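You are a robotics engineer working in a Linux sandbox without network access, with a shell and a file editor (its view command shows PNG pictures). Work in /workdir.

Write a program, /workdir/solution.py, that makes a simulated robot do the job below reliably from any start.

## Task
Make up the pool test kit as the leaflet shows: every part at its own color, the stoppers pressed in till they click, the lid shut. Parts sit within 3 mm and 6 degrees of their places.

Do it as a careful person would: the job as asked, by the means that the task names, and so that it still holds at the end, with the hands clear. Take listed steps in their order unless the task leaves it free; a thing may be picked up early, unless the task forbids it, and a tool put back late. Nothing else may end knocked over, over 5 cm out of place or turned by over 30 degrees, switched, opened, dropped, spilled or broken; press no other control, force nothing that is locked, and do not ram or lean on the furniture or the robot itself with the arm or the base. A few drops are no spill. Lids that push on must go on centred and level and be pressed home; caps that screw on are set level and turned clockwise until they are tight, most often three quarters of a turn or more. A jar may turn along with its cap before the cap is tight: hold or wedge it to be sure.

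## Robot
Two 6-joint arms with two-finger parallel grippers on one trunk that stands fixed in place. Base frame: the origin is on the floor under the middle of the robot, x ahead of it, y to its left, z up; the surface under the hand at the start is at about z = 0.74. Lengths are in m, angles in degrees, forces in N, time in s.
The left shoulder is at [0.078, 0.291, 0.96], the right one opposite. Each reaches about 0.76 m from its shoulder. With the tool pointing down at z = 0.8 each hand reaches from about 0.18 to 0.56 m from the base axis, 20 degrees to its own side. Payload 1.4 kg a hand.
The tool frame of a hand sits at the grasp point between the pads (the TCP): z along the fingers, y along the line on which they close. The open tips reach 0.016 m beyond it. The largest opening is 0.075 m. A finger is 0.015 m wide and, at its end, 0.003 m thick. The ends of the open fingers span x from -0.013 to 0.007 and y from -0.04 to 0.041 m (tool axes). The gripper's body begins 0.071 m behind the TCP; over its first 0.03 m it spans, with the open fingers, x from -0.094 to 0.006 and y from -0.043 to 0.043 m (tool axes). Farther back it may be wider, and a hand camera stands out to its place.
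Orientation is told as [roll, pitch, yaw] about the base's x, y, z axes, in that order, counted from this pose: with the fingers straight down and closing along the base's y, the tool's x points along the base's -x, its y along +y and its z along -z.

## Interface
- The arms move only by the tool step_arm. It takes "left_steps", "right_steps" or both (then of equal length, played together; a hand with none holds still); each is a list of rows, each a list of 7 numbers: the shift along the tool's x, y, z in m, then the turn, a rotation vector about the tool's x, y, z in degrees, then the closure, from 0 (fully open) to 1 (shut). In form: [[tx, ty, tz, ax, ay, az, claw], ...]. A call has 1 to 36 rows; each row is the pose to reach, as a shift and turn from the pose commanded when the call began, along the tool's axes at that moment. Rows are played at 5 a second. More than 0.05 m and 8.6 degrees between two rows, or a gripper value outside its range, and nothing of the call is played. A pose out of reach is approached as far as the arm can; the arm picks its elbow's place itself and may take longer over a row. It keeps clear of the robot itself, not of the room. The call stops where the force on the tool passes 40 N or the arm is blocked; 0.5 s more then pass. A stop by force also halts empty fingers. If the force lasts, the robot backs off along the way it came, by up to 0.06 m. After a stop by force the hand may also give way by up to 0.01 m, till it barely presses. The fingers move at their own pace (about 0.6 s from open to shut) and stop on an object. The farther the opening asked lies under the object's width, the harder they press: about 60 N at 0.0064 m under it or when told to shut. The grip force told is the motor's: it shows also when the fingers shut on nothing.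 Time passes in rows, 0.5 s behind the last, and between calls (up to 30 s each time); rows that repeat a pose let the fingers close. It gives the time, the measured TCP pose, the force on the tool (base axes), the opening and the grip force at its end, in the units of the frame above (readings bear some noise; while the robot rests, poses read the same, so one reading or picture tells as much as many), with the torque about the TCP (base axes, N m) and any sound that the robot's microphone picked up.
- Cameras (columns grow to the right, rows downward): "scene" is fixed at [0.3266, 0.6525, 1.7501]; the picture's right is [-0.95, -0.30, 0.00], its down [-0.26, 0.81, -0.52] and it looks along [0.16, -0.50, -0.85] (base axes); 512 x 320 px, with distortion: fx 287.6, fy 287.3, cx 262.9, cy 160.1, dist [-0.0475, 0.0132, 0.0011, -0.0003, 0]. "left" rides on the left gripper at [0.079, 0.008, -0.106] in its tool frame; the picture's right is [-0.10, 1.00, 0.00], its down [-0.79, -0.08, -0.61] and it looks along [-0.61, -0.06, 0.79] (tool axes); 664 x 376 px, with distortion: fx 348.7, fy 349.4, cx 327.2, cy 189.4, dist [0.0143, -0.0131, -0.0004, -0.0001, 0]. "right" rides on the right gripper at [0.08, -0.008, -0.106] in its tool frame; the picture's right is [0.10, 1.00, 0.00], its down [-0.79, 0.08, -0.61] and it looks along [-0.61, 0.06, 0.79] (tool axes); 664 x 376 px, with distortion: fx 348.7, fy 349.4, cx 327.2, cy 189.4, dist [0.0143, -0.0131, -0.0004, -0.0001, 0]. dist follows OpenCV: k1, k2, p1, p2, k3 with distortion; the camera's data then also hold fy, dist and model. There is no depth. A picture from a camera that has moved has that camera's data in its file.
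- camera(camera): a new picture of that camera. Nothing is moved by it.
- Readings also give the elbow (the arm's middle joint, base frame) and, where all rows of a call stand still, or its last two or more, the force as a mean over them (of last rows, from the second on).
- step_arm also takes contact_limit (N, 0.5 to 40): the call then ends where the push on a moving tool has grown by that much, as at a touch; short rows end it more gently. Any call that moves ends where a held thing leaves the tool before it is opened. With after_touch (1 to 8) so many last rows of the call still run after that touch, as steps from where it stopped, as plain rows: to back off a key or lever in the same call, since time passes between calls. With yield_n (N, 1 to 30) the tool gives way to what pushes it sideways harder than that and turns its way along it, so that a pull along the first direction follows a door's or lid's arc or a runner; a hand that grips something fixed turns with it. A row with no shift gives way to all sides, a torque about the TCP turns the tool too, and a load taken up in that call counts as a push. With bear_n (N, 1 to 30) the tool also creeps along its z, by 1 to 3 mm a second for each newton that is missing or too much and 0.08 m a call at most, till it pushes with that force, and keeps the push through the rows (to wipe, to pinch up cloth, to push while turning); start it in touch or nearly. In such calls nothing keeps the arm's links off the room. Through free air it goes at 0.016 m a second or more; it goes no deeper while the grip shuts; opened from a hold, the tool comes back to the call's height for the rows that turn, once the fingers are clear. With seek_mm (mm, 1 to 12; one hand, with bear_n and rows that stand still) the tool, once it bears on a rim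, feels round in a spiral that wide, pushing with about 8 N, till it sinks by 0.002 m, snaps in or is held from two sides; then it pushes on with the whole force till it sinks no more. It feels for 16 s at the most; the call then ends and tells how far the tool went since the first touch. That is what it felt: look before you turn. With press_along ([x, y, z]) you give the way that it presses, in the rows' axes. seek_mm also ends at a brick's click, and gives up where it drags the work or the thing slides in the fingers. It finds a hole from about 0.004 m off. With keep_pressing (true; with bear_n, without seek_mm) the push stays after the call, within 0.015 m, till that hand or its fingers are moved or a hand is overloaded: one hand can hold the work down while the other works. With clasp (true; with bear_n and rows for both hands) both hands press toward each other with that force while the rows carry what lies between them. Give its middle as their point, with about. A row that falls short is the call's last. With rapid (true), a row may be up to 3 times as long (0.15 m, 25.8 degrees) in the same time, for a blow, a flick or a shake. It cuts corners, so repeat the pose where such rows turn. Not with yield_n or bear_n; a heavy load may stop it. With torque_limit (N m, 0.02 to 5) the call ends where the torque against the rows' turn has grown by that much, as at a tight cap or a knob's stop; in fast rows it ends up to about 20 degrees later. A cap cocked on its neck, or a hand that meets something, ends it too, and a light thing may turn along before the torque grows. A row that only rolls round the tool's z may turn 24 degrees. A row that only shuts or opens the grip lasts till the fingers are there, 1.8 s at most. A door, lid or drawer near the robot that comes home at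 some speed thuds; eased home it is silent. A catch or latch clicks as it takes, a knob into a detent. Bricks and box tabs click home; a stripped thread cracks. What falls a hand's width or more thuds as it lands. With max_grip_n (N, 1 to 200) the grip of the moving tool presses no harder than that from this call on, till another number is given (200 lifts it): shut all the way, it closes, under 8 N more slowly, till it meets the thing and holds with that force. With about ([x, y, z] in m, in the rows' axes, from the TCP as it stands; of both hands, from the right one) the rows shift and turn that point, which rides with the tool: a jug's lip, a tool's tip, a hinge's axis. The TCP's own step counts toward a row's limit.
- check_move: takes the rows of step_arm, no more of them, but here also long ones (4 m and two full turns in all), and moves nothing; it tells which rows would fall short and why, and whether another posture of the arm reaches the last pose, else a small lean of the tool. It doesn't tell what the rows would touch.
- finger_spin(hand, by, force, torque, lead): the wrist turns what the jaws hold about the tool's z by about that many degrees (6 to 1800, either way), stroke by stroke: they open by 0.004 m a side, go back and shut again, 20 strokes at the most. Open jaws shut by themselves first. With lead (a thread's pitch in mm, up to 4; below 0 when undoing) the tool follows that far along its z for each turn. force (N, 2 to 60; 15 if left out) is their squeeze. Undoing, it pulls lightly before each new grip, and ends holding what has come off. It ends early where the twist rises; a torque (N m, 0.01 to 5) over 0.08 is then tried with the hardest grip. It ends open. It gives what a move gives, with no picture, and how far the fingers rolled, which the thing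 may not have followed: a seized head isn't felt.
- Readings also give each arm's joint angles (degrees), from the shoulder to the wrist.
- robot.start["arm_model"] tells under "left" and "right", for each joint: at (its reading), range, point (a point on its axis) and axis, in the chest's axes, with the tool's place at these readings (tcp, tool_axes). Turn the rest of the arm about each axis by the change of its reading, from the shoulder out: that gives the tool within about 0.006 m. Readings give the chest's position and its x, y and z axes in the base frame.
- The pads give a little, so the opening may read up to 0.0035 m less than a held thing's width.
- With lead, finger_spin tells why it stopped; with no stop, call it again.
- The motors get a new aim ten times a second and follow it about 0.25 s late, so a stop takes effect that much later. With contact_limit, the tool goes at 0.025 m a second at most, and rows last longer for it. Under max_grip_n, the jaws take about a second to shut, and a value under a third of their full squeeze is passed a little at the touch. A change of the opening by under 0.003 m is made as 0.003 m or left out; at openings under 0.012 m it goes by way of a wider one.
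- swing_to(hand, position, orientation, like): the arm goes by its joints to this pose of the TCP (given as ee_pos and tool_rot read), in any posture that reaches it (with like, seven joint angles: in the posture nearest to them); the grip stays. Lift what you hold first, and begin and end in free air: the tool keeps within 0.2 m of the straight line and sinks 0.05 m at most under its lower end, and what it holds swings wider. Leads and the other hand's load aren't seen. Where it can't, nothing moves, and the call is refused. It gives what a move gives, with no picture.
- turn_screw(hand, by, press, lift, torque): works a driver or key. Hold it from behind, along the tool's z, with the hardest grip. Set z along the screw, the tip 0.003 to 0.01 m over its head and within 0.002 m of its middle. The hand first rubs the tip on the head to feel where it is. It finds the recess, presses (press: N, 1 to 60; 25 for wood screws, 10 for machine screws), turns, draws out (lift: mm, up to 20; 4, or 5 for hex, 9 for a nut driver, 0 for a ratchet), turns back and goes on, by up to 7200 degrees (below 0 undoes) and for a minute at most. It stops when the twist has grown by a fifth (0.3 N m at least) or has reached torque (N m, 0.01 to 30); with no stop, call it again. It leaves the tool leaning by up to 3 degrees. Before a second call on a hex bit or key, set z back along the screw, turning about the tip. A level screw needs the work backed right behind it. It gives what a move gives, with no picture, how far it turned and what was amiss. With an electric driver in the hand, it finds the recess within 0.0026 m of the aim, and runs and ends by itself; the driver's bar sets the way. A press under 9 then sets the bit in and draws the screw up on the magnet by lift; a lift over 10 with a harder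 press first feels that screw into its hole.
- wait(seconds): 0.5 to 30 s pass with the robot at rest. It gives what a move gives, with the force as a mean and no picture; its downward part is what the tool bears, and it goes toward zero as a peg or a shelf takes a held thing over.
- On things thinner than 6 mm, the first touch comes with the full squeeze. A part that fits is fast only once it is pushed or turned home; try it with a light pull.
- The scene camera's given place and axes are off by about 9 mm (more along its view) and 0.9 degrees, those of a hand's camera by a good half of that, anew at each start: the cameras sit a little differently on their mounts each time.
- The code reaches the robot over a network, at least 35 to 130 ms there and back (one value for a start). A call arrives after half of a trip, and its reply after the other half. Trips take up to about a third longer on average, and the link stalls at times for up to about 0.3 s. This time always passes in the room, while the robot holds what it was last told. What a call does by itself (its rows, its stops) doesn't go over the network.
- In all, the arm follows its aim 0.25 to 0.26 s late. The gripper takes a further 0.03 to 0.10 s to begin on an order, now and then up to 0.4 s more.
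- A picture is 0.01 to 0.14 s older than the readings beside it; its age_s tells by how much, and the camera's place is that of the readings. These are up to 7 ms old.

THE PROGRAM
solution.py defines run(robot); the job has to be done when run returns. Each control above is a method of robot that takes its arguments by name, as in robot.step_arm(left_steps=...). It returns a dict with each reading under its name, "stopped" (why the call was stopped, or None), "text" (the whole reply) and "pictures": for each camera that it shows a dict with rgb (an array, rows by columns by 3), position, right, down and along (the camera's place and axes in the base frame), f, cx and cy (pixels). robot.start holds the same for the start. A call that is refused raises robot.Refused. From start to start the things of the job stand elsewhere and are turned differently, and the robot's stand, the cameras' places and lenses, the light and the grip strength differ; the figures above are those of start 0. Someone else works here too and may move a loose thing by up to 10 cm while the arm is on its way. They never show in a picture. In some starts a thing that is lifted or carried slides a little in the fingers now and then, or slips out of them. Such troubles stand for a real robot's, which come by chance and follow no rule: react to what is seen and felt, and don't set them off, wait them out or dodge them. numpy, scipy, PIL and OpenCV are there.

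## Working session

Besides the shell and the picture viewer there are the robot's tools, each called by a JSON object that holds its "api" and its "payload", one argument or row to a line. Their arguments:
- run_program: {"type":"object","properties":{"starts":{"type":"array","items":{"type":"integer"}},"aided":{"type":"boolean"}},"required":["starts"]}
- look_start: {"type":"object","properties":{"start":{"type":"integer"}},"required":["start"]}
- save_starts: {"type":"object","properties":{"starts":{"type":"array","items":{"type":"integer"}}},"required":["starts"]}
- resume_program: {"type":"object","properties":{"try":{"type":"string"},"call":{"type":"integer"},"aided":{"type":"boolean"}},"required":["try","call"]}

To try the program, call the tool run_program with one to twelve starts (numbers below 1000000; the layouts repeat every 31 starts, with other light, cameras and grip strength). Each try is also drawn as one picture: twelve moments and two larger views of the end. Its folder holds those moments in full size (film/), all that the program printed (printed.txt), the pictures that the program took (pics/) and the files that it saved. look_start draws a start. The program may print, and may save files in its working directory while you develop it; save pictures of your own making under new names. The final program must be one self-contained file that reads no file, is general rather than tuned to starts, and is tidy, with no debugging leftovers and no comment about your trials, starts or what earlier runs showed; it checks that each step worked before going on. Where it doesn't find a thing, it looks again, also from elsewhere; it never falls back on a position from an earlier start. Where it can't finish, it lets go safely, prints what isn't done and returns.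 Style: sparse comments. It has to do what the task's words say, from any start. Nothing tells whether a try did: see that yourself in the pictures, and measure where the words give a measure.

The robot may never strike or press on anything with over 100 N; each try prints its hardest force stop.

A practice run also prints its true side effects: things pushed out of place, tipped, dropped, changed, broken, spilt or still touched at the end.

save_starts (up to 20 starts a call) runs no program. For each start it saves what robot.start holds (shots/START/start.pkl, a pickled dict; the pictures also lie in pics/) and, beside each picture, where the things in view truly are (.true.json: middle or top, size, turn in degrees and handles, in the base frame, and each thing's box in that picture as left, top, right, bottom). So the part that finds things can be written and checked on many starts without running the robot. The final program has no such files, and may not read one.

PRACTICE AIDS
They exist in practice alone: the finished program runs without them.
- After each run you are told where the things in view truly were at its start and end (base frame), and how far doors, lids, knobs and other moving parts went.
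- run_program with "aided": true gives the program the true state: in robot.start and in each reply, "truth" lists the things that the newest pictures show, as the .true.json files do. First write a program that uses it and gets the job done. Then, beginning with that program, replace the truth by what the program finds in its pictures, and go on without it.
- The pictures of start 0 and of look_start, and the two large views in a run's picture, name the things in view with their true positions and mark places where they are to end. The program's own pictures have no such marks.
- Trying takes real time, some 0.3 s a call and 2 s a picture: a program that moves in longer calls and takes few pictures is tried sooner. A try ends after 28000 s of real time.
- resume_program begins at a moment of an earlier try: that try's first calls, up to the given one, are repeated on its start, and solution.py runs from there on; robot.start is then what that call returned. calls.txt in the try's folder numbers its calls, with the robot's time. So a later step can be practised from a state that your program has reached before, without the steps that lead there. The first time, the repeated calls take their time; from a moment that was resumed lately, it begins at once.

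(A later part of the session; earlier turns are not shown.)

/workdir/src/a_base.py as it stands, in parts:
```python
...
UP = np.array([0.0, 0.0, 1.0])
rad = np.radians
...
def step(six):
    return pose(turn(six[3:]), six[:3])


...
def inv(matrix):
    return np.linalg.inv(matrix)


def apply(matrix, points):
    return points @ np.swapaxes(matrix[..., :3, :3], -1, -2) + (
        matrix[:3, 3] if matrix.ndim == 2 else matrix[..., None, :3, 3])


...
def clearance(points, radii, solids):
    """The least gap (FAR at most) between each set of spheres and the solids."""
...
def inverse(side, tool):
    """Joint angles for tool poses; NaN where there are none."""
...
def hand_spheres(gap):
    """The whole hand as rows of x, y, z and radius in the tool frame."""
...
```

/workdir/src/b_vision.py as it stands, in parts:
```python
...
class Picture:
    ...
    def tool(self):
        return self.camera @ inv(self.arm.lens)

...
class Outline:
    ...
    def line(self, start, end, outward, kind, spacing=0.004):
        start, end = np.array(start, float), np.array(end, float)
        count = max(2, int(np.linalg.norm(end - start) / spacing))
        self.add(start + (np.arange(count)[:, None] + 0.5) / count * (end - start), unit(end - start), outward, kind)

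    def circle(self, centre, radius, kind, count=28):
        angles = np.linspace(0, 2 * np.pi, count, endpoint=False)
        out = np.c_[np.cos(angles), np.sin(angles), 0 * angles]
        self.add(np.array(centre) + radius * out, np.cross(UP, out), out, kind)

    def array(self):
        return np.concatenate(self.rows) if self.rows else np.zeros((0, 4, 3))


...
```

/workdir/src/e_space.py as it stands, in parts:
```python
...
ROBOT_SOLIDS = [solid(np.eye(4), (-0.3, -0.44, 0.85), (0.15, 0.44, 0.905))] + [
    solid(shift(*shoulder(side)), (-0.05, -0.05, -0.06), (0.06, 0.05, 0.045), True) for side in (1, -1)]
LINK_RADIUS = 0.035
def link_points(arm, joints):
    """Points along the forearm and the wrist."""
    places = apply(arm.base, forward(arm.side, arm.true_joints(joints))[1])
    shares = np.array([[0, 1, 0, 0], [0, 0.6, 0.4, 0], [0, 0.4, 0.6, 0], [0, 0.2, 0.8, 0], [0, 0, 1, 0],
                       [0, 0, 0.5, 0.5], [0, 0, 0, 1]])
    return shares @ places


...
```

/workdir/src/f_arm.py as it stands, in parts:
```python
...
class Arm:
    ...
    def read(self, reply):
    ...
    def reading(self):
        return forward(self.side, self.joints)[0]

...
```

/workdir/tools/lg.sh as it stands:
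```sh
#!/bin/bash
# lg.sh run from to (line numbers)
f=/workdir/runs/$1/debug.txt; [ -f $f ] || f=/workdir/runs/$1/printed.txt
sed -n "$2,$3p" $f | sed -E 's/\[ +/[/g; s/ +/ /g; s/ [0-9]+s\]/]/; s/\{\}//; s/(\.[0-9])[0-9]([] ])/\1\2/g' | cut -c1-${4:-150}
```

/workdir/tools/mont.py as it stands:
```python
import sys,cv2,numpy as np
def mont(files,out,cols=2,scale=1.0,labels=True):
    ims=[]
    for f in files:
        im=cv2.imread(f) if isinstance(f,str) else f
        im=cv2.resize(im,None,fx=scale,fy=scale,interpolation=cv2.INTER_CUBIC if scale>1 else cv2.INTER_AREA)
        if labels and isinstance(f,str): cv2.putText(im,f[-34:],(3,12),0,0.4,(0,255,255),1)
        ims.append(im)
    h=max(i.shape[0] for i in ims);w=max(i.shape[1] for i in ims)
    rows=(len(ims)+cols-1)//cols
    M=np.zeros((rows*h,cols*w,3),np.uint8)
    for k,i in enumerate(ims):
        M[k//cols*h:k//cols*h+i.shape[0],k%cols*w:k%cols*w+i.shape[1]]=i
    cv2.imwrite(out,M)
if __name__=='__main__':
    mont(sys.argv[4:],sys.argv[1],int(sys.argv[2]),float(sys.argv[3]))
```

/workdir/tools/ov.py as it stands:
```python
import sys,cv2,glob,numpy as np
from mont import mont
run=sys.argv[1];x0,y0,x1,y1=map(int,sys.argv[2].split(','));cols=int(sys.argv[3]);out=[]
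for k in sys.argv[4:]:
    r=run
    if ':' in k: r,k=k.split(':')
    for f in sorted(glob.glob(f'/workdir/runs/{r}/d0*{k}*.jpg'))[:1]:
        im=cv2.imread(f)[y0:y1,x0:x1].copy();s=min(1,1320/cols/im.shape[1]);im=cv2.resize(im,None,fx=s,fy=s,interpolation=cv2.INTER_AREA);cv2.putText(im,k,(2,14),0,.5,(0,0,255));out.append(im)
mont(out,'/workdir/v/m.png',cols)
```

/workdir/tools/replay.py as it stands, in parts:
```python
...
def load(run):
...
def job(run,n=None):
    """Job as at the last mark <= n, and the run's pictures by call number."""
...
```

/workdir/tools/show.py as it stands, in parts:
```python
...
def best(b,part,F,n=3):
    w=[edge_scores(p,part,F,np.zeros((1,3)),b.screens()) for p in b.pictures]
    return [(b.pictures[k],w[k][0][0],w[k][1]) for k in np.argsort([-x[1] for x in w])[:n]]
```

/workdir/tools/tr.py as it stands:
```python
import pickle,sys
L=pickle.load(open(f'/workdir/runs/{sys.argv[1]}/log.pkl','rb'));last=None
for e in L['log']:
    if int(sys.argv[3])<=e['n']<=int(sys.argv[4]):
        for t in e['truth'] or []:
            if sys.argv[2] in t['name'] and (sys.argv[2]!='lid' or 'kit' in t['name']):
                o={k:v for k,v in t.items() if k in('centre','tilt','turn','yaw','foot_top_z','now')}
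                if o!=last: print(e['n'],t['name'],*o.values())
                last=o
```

View /workdir/v/m.png

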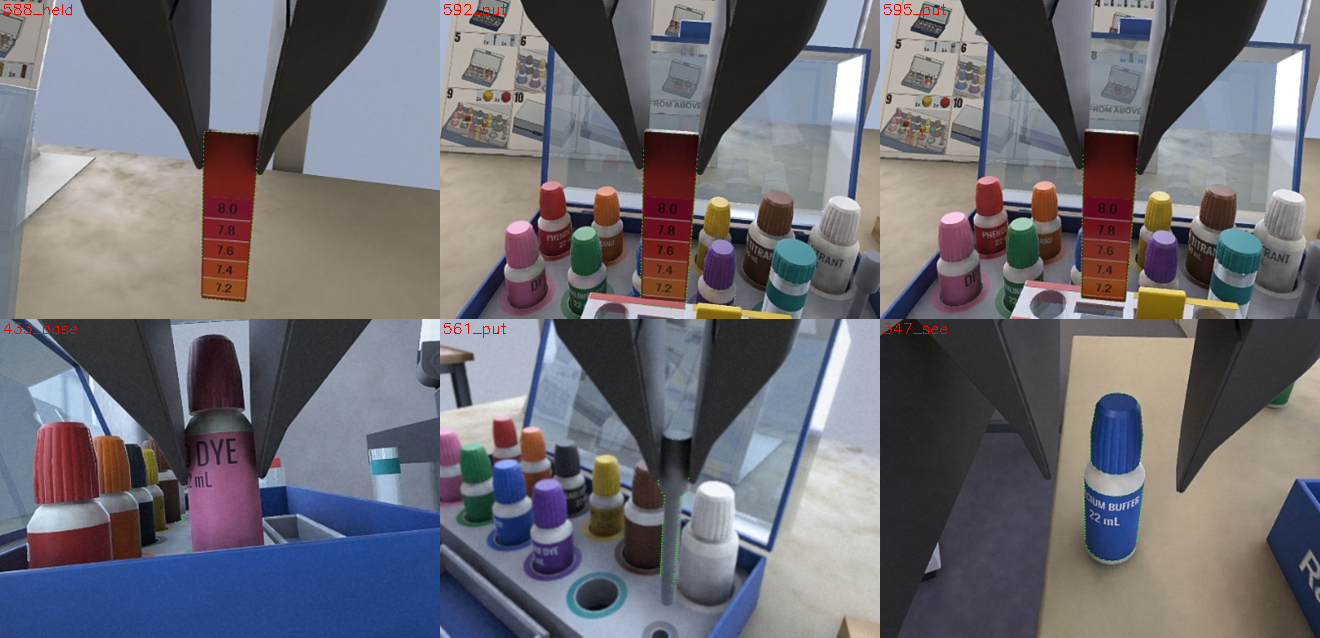

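```bash
cd /workdir/tools; cat > mv.py <<'E'
from replay import *
run,lo,hi=sys.argv[1],int(sys.argv[2]),int(sys.argv[3]);j,pics,L=job(run,lo);a=j.arms[sys.argv[4]=='r'];drop=float(sys.argv[5])*1e-3;first=None
for n,k,kw,r in L['moves']:
    if lo<=n<=hi:
        a.read(r);T=a.tool()
        if first is None: first=T;tip=apply(inv(T),T[:3,3]-drop*UP)
        rows=kw.get(a.name+'_steps');d=T[:3,:3]@np.array(rows[-1][:3])*1e3 if rows else np.zeros(3)
        print(n,k[:4],len(rows or []),'cmd',d.round(1),'tcp',((T[:3,3]-first[:3,3])*1e3).round(1),'tip',((apply(T,tip)-apply(first,tip))*1e3).round(1),'F',a.force,*[str(v)[:90] for kk,v in r.items() if 'reach' in kk])
E
python3 mv.py 022_start0 413 430 r 80; python3 mv.py 022_start7 341 351 r 0
```

```text
413 wait 0 cmd [0. 0. 0.] tcp [0. 0. 0.] tip [0. 0. 0.] F [-1.4 -1.  -0.7]
415 step 2 cmd [ 0.7 -0.3 -1.8] tcp [-0.7 -1.  -7.2] tip [-0.  -0.1 -7.2] F [-4.1 -2.5  0.1]
416 step 2 cmd [0.6 0.3 2. ] tcp [-1.  -0.9 -6. ] tip [ 0.3  0.5 -6. ] F [-3.2 -1.8 -0.6]
417 step 2 cmd [0.7 0.2 1.4] tcp [-0.9 -0.8 -5. ] tip [ 0.4  0.6 -5. ] F [-0.9 -0.5 -0.4]
418 step 2 cmd [0.6 0.2 1. ] tcp [ 0.4 -0.  -2.6] tip [ 1.9  1.6 -2.6] F [-0.4 -0.3 -1.3]
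419 step 4 cmd [ -0.1  -0.8 -16.9] tcp [ 3.1  0.9 -8.5] tip [ 5.7  3.2 -8.5] F [-1.4 -0.3  4.4]
420 step 11 cmd [0. 0. 0.] tcp [ 6.1  3.6 -7.5] tip [ 9.4  6.2 -7.4] F [3.2 2.2 2.6]
421 step 11 cmd [-0.  0.  0.] tcp [ 7.3  3.9 -8.1] tip [10.6  6.6 -8. ] F [1.5 0.3 1.6]
422 step 11 cmd [-0.  0.  0.] tcp [ 8.1  3.  -8.1] tip [11.6  5.9 -7.9] F [2.7 2.8 2.6]
423 step 2 cmd [ 0.9  1.2 22. ] tcp [-0.8 -3.  -3.9] tip [-0.4 -2.4 -3.9] F [ 0.8  0.1 -1.9]
424 wait 0 cmd [0. 0. 0.] tcp [-0.7 -3.  -3.8] tip [-0.4 -2.4 -3.8] F [ 0.2  0.  -1.8]
426 step 2 cmd [ 0.8  3.2 -2.5] tcp [5.1 2.  4.1] tip [7.2 3.7 4.1] F [-1.9 -1.3 -0.4]
427 step 2 cmd [-3.6 -1.7 -5. ] tcp [ 1.9  0.8 -0.7] tip [ 3.5  1.7 -0.7] F [ 1.4  1.8 -0.1]
428 step 2 cmd [-0.7  0.1 -1.2] tcp [-0.3  0.3 -3.9] tip [ 0.8  0.8 -3.8] F [-4.6 -3.5 -0.5]
429 step 2 cmd [0.2 0.4 0.1] tcp [-0.3  0.1 -3.2] tip [ 0.8  0.7 -3.2] F [-2.6 -0.5 -0.3]
430 step 4 cmd [  0.1  -0.2 -17.1] tcp [ 3.5  4.  -8.4] tip [ 6.2  5.4 -8.3] F [-1.  -1.8  2.3]
342 step 9 cmd [ -0.   17.9 -82.7] tcp [0. 0. 0.] tip [0. 0. 0.] F [1.5 2.  0. ] row 7 (row 7: the arm would meet the robot's body; short by 0.008 m and 0.0 degrees)
343 step 3 cmd [  0.3   4.7 -20.2] tcp [ 0.4 -0.3 -0.4] tip [ 0.4 -0.3 -0.4] F [ 0.3 -1.5  1. ] row 1 (row 1: the arm would meet the robot's body; short by 0.009 m and 0.0 degrees)
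344 step 3 cmd [  0.2   4.8 -19.8] tcp [ 0.4 -0.3 -0.4] tip [ 0.4 -0.3 -0.4] F [-0.3 -1.9  1.2] row 1 (row 1: the arm would meet the robot's body; short by 0.009 m and 0.0 degrees)
345 step 3 cmd [  0.2   4.8 -19.8] tcp [ 0.4 -0.1 -1.6] tip [ 0.4 -0.1 -1.6] F [-0.6 -2.   0.2] row 1 (row 1: the arm would meet the robot's body; short by 0.008 m and 0.0 degrees)
346 wait 0 cmd [0. 0. 0.] tcp [ 0.4 -0.  -1.6] tip [ 0.4 -0.  -1.6] F [-1.1 -2.2  0.3]
348 step 3 cmd [  0.7   4.4 -18.5] tcp [ 0.4 -0.  -1.5] tip [ 0.4 -0.  -1.5] F [ 0.3 -2.4 -0.3] row 1 (row 1: the arm would meet the robot's body; short by 0.009 m and 0.0 degrees)
349 step 3 cmd [  0.4   4.4 -18.6] tcp [ 0.4 -0.  -1.5] tip [ 0.4 -0.  -1.5] F [-0.6 -2.7 -0.7] row 1 (row 1: the arm would meet the robot's body; short by 0.008 m and 0.0 degrees)
350 step 3 cmd [  0.4   4.4 -18.6] tcp [ 0.4 -0.  -1.5] tip [ 0.4 -0.  -1.5] F [-1.1 -1.9 -0.1] row 1 (row 1: the arm would meet the robot's body; short by 0.009 m and 0.0 degrees)
351 step 2 cmd [ 0. -0. -0.] tcp [ 0.4  1.6 -1. ] tip [ 0.4  1.6 -1. ] F [1.4 2.  1.1]
```

```bash
cd /workdir/tools; cat > fr.py <<'E'
from replay import *
import glob
D=[]
for run in ['022_start0','022_start7','022_start4','022_start5']:
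    L=pickle.load(open(f'/workdir/runs/{run}/log.pkl','rb'));rb=types.SimpleNamespace(start=L['start'])
    for name in('left','right'):
        a=Arm(rb,name);prev=None
        for n,k,kw,r in L['moves']:
            q0=a.joints;T0=a.reading();a.read(r);rows=kw.get(name+'_steps')
            if not rows:
                if k=='wait' and prev is not None: prev['drift']=a.joints-q0
                continue
            qs=np.array([inverse(a.side,T0@step(np.r_[x[:3],rad(x[3:6])])) for x in rows]);qs=np.r_[[inverse(a.side,T0)],qs]
            d=np.diff(qs,axis=0);last=d[np.flatnonzero(abs(d).max(1)>1e-7)[-1]] if abs(d).max()>1e-7 else d[-1]
            e=dict(run=run,n=n,side=a.side,q=a.joints,cmd=qs[-1]-qs[0],got=a.joints-q0,last=last,rows=len(rows),F=a.force,bad=bool(r['stopped'] or any('reach' in x for x in r)),prev=prev,size=np.linalg.norm(rows[-1][:3]))
            D.append(e);prev=e
for e in D: e['p']=e.pop('prev') and None or None
pickle.dump(D,open('../v/moves.pkl','wb'));print(len(D))
E
python3 fr.py; cat > fr2.py <<'E'
import pickle,numpy as np,cv2
from mont import mont
D=pickle.load(open('../v/moves.pkl','rb'));out=[]
P=[(a,b) for a,b in zip(D,D[1:]) if a['run']==b['run'] and a['side']==b['side'] and not(a['bad'] or b['bad']) and abs(a['F'][2])<2.2 and abs(b['F'][2])<2.2 and b['size']<.03]
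print(len(P))
for j in range(6):
    im=np.full((420,420,3),255,np.uint8);cv2.line(im,(210,0),(210,420),(200,)*3);cv2.line(im,(0,210),(420,210),(200,)*3)
    for a,b in P:
        x=np.degrees(b['cmd'][j]);y=np.degrees(b['got'][j]-b['cmd'][j]);c=(0,0,255) if a['last'][j]>1e-4 else (255,0,0) if a['last'][j]<-1e-4 else (0,160,0)
        cv2.circle(im,(int(210+x*70),int(210-y*140)),1,c,-1)
    out.append(im)
mont(out,'../v/m.png',3)
E
python3 fr2.py
```

```text
2033
810
```

View /workdir/v/m.png

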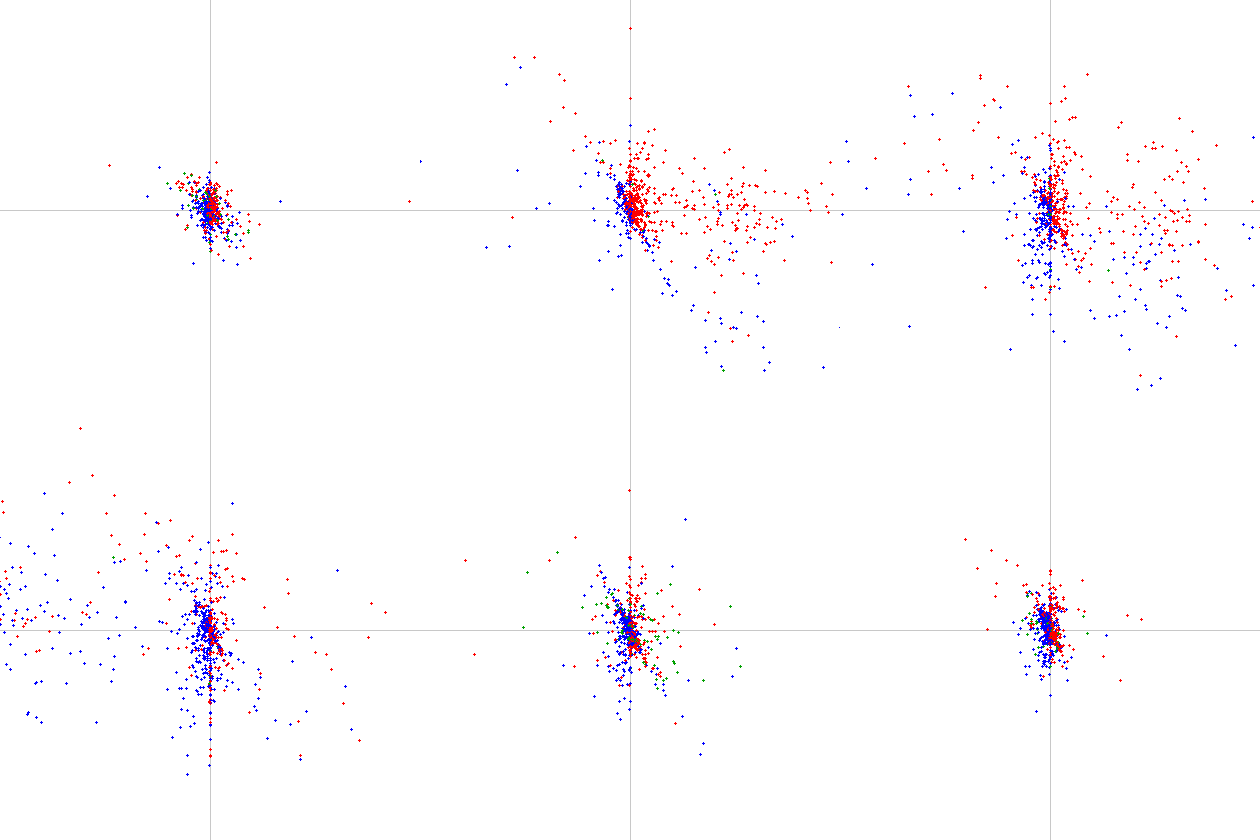

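```bash
cd /workdir; echo S7; tools/lg.sh 022_start7 268 273 120; tools/lg.sh 022_start7 298 313 120;  python3 tools/tr.py 022_start7 block 655 705 | head -8; echo; tools/lg.sh 022_start7 367 388 120;  python3 tools/tr.py 022_start7 "yellow stop" 770 850 | head -12; echo S4; python3 tools/tr.py 022_start4 block 680 740 | head -8; python3 tools/tr.py 022_start0 "red stop" 1070 1140 | head; cd tools; rm -f ../v/m.png;  ls ../runs/022_start7 | grep "d06[06]" | tr '\n' ' '; python3 ov.py 022_start7 200,0,1100,752 4 665_see 606_see 022_start4:689_see 022_start4:692_see 022_start0:1097_put 022_start0:1116_see 022_start0:1131_done 786_put
```

```text
S7
[599] plan 1.745 entry 0.498 own 0.8 station 0 1
[599] teal stopper right tilt 15.0 0.026 lid False open 0.05
[602] seen 1.0 27 [-0.5 1.8 0.1 -0.1 -0.0 -0.0]
[606] seen 0.0 0 [0. 0. 0. 0. -0. -0.]
teal stopper: the teal stopper was not between the fingers; trying again.
[607] survey 6 0.021 0.0
[658] plan 0.4 entry 0.217 own 0.0 station 0 1
[658] block right tilt 15.0 0.028 lid False open 0.052
[661] seen 0.934 213 [-2.4 -0.1 -3.1 0.2 3.3 5.5]
[665] seen 0.694 161 [-3.6 -0.8 0.2 0.0 4.0 0.7]
[667] gap 27.9 34.9 [-0.4 0.1 0.1]
block: the right arm was stopped: stopped in row 5 (right hand): the held thing left the tool; the commanded pose is now
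[669] survey 4 0.041 0.0
[681] candidates block ['0.9 0.394,-0.487 0', '0.6 0.409,-0.484 0', '0.5 0.377,-0.489 0']
[681] plan 0.445 entry 0.212 own 0.0 station 0 1
[681] block right tilt 15.0 0.028 lid False open 0.052
[684] seen 0.953 221 [-2.6 0.3 -3.2 -0.2 2.5 1.9]
[688] seen 0.716 166 [-4.0 -0.5 0.2 -0.0 5. -0.6]
[690] gap 27.9 34.5 [-0.2 -0.2 -0.1]
[693] held 0.659 153 [-1.4 -0.0 0.3 3.2 15.2 0.6]
[693] plan 0.232 entry 0.0 own 0.0 station 0 1
[697] held 0.875 203 [2.5 -0.0 1.3 -1.1 -7.7 2.3]
658 twin comparator block [0.423, -0.488, 0.78] -167.0 0 [0.74, 0.82]
672 twin comparator block [0.416, -0.479, 0.78] -168.0 0 [0.74, 0.82]
693 twin comparator block [0.412, -0.476, 0.878] -168.0 1 [0.837, 0.919]
697 twin comparator block [0.336, -0.032, 0.829] -90.0 2 [0.788, 0.871]
702 twin comparator block [0.339, -0.03, 0.811] -90.0 1 [0.77, 0.852]

[771] plan 2.136 entry 0.2 own 0.8 station 0 1
[771] yellow stopper right tilt 15.0 0.024 lid False open 0.048
[774] seen 0.917 22 [-0.8 1.3 -0.0 -0.0 -0.0 -0. ]
[778] seen 0.595 22 [1.4 0.2 -0.4 -0.4 -0.3 0.0]
[779] gap 21.9 56.8 [-1.7 0.3 0.9]
[782] held 0.432 16 [0.6 -0.0 -0.2 -3. -17.7 -0. ]
[782] plan 0.334 entry 0.0 own 0.0 station 0 1
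[786] held 0.618 21 [0.6 0.3 -0.8 0.1 -14.5 0.2]
[786] case 0.956 43 [0.5 0.5 -0. 1.6 3.2 3.0]
[786] host 0.852 69 [-1.0 0.3 -0.0 -9.4 -9.3 5.2]
[786] rel [-1.2 0.3 28.6 -19.2 -25.2 -9.2]
[791] held 0.588 20 [0.0 -0.0 -0.0 -1.8 -7.1 -0. ]
[791] case 0.975 39 [0.5 0.4 -0.1 0.8 2.5 3.2]
[791] host 0.893 92 [-0.9 0.4 0.1 -6.2 -9.3 5.3]
[791] rel [-0.3 0.2 13.0 2.7 -8.4 -1.5]
[793] down [-1.8 -1.9 -5.3] [1.2 0.3 7.1] 
[794] down [-2.7 -1.3 -5.5] [3.3 3.6 6.5] 
[795] down [-2.4 -1.9 -5.6] [0.4 -0.3 6.5] 
[796] down [-2.8 -1.9 -5.3] [1.4 0.3 6.8] 
[799] held 0.676 23 [0.2 -0.0 -0.1 -2. -7.7 -0.0]
[799] case 0.953 41 [0.8 0.0 0.4 -0.8 3.0 1.5]
[799] host 0.938 90 [-0.7 0.3 0.0 -4.9 -9.3 4.4 ]
774 yellow stopper [0.282, -0.361, 0.751] 82.0 0 [0.74, 0.762]
782 yellow stopper [0.279, -0.361, 0.858] 83.0 2 [0.847, 0.869]
S4
685 twin comparator block [0.447, -0.222, 0.78] -21.0 0 [0.74, 0.82]
723 twin comparator block [0.455, -0.177, 0.754] -18.0 90 [0.74, 0.768]
1076 red stopper [0.389, -0.051, 0.751] 92.0 0 [0.74, 0.762]
1087 red stopper [0.389, -0.051, 0.855] 92.0 1 [0.844, 0.866]
1091 red stopper [0.434, 0.167, 0.858] 111.0 1 [0.847, 0.869]
1097 red stopper [0.436, 0.168, 0.844] 112.0 3 [0.832, 0.856]
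1116 red stopper [0.439, 0.164, 0.832] 115.0 26 [0.815, 0.849]
1131 red stopper [0.437, 0.163, 0.832] 117.0 26 [0.815, 0.85]
d0602_see.jpg d0606_see.jpg d0661_see.jpg d0665_see.jpg 
```

View /workdir/v/m.png

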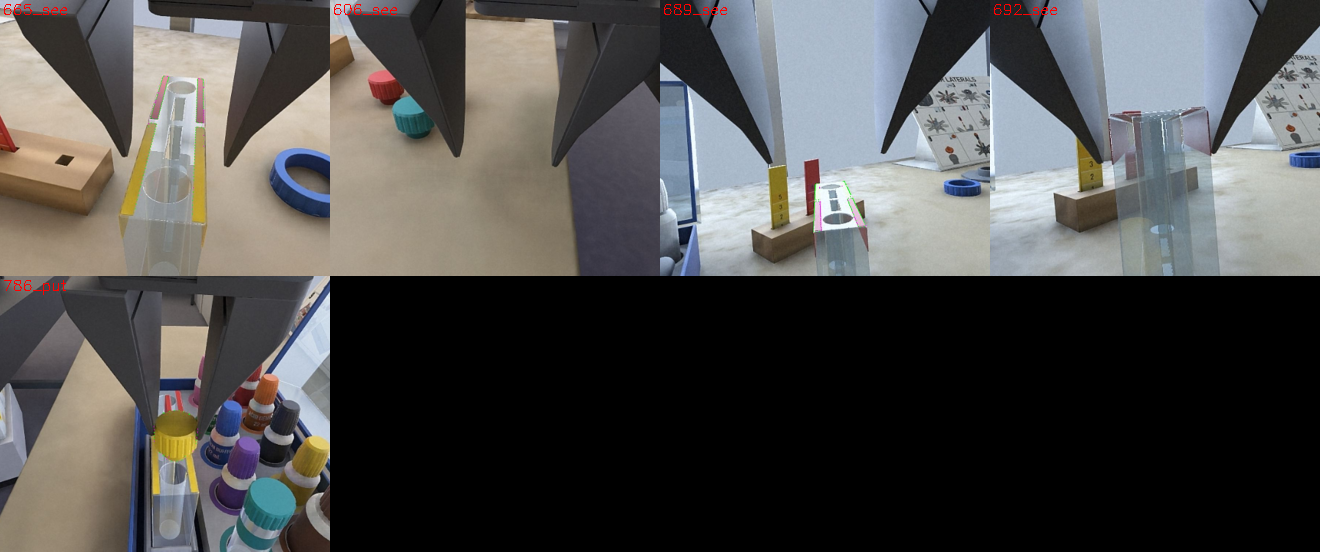

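```bash
cd /workdir/tools; python3 - <<'E'
from replay import *
for run,lo,hi,h in(('022_start4',716,720,'left'),('022_start7',665,669,'right'),('022_start7',689,692,'right')):
    L=pickle.load(open(f'../runs/{run}/log.pkl','rb'))
    for n,k,kw,r in L['moves']:
        if lo<=n<=hi:
            rows=kw.get(h+'_steps');print(n,k,r['time_s'],r[h+'_ee_pos'],r[h+'_tool_rot'],r[h+'_finger_gap'],r[h+'_grip_force'],r.get('heard'),[round(np.linalg.norm(x[:3])*1e3) for x in rows or []],(r['stopped'] or '')[:30])
E
ls ../runs/022_start4/film | head -20; grep -c . ../runs/022_start4/calls.txt; sed -n 719,721p ../runs/022_start4/calls.txt | cut -c1-300
```

```text
716 wait 1147.4 [0.4401, -0.2185, 0.8181] [-2.0, -49.6, -17.6] 0.0524 0.1 None [] 
718 step_arm 1149.8 [0.4403, -0.2177, 0.8152] [-1.7, -49.6, -18.1] 0.0279 38.8 None [0, 0] 
719 step_arm 1152.5 [0.4224, -0.206, 0.8906] [-1.5, -48.8, -18.6] 0.0009 0.1 None [11, 25, 38, 48, 58, 68, 80, 92, 104, 116, 116] stopped in row 8 (left hand): 
720 wait 1154.1 [0.4224, -0.206, 0.8908] [-1.5, -48.9, -18.5] 0.0009 0.1 None [] 
666 step_arm 1159.3 [0.4222, -0.4939, 0.8154] [-3.1, -17.6, 15.2] 0.0519 0.1 None [3, 3] 
667 step_arm 1161.6 [0.4226, -0.4938, 0.8155] [-3.2, -17.6, 15.1] 0.0279 34.9 None [0, 0] 
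668 step_arm 1163.7 [0.4225, -0.4941, 0.8699] [-2.7, -17.2, 14.7] 0.0 43.7 None [14, 28, 41, 54, 67, 81, 96, 111, 111] stopped in row 5 (right hand):
669 wait 1165.3 [0.4225, -0.4941, 0.87] [-2.7, -17.2, 14.7] 0.0 43.5 None [] 
689 step_arm 1196.3 [0.4178, -0.4862, 0.8168] [-3.3, -18.0, 14.5] 0.0519 0.1 None [4, 4] 
690 step_arm 1198.6 [0.4173, -0.4857, 0.8165] [-3.1, -17.9, 14.3] 0.0279 34.5 None [0, 0] 
691 step_arm 1201.0 [0.4144, -0.4819, 0.9153] [-2.1, -16.8, 14.1] 0.0279 35.0 None [14, 27, 40, 53, 66, 81, 95, 110, 110] 
692 wait 1202.3 [0.4144, -0.482, 0.9151] [-2.1, -16.8, 14.1] 0.0279 34.5 None [] 
00_0s.png
01_40s.png
02_70s.png
03_124s.png
04_180s.png
05_292s.png
06_368s.png
07_511s.png
08_701s.png
09_911s.png
10_1012s.png
11_1176s.png
733
719 1152.5 s step_arm
720 1154.1 s wait
721 1157.0 s step_arm
```

```bash
cd /workdir
cd tools; python3 - <<'E'
from replay import *
import glob
for run in ['021_start0','021_start7','022_start0','022_start7','022_start4','022_start5']:
    j,pics,L=job(run);best=[];last=-9
    for n,k,kw,r in L['moves']:
        for a in j.arms:
            if a.name+'_steps' in kw:
                a.read(r);sp=hand_spheres(round(a.gap,3));R=a.reading();g=clearance(apply(R,sp[:,:3]),sp[:,3],ROBOT_SOLIDS[:1]);gl=clearance(link_points(a,a.joints),LINK_RADIUS,ROBOT_SOLIDS[:1])
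                why=[str(v)[:100] for kk,v in r.items() if 'reach' in kk]
                if why:
                    if n>last+3: print(run,n,a.name,R[:3,3],r[a.name+'_tool_rot'],'hand',round(g*1e3,1),'links',round(gl*1e3,1),why)
                    last=n
                else: best.append((round(min(g,gl)*1e3,1),n))
    print(run,'closest free',sorted(best)[:4])
E
```

```text
021_start0 closest free [(np.float64(16.1), 466), (np.float64(30.0), 1), (np.float64(30.0), 2), (np.float64(30.0), 3)]
021_start7 closest free [(np.float64(9.1), 122), (np.float64(20.1), 186), (np.float64(21.9), 298), (np.float64(22.5), 297)]
022_start0 closest free [(np.float64(28.5), 850), (np.float64(28.5), 1142), (np.float64(28.9), 1141), (np.float64(30.0), 1)]
022_start7 342 right [0.21 0.13 0.82] [-0.8, -19.0, 83.6] hand 10.0 links 30.0 ["row 7 (row 7: the arm would meet the robot's body; short by 0.008 m and 0.0 degrees)"]
022_start7 374 right [0.21 0.13 0.82] [-0.9, -18.9, 83.6] hand 11.0 links 30.0 ["row 5 (row 5: the arm would meet the robot's body; short by 0.009 m and 0.0 degrees)"]
022_start7 406 right [0.21 0.13 0.82] [-0.6, -19.2, 83.9] hand 10.1 links 30.0 ["row 5 (row 5: the arm would meet the robot's body; short by 0.007 m and 0.0 degrees)"]
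022_start7 435 right [0.22 0.13 0.82] [-1.1, -18.9, 83.8] hand 10.9 links 30.0 ["row 6 (row 6: the arm would meet the robot's body; short by 0.006 m and 0.0 degrees)"]
022_start7 closest free [(np.float64(3.5), 889), (np.float64(6.2), 888), (np.float64(6.3), 887), (np.float64(8.6), 128)]
022_start4 closest free [(np.float64(11.8), 198), (np.float64(30.0), 1), (np.float64(30.0), 2), (np.float64(30.0), 3)]
022_start5 closest free [(np.float64(14.5), 396), (np.float64(14.9), 393), (np.float64(19.3), 330), (np.float64(30.0), 1)]
```

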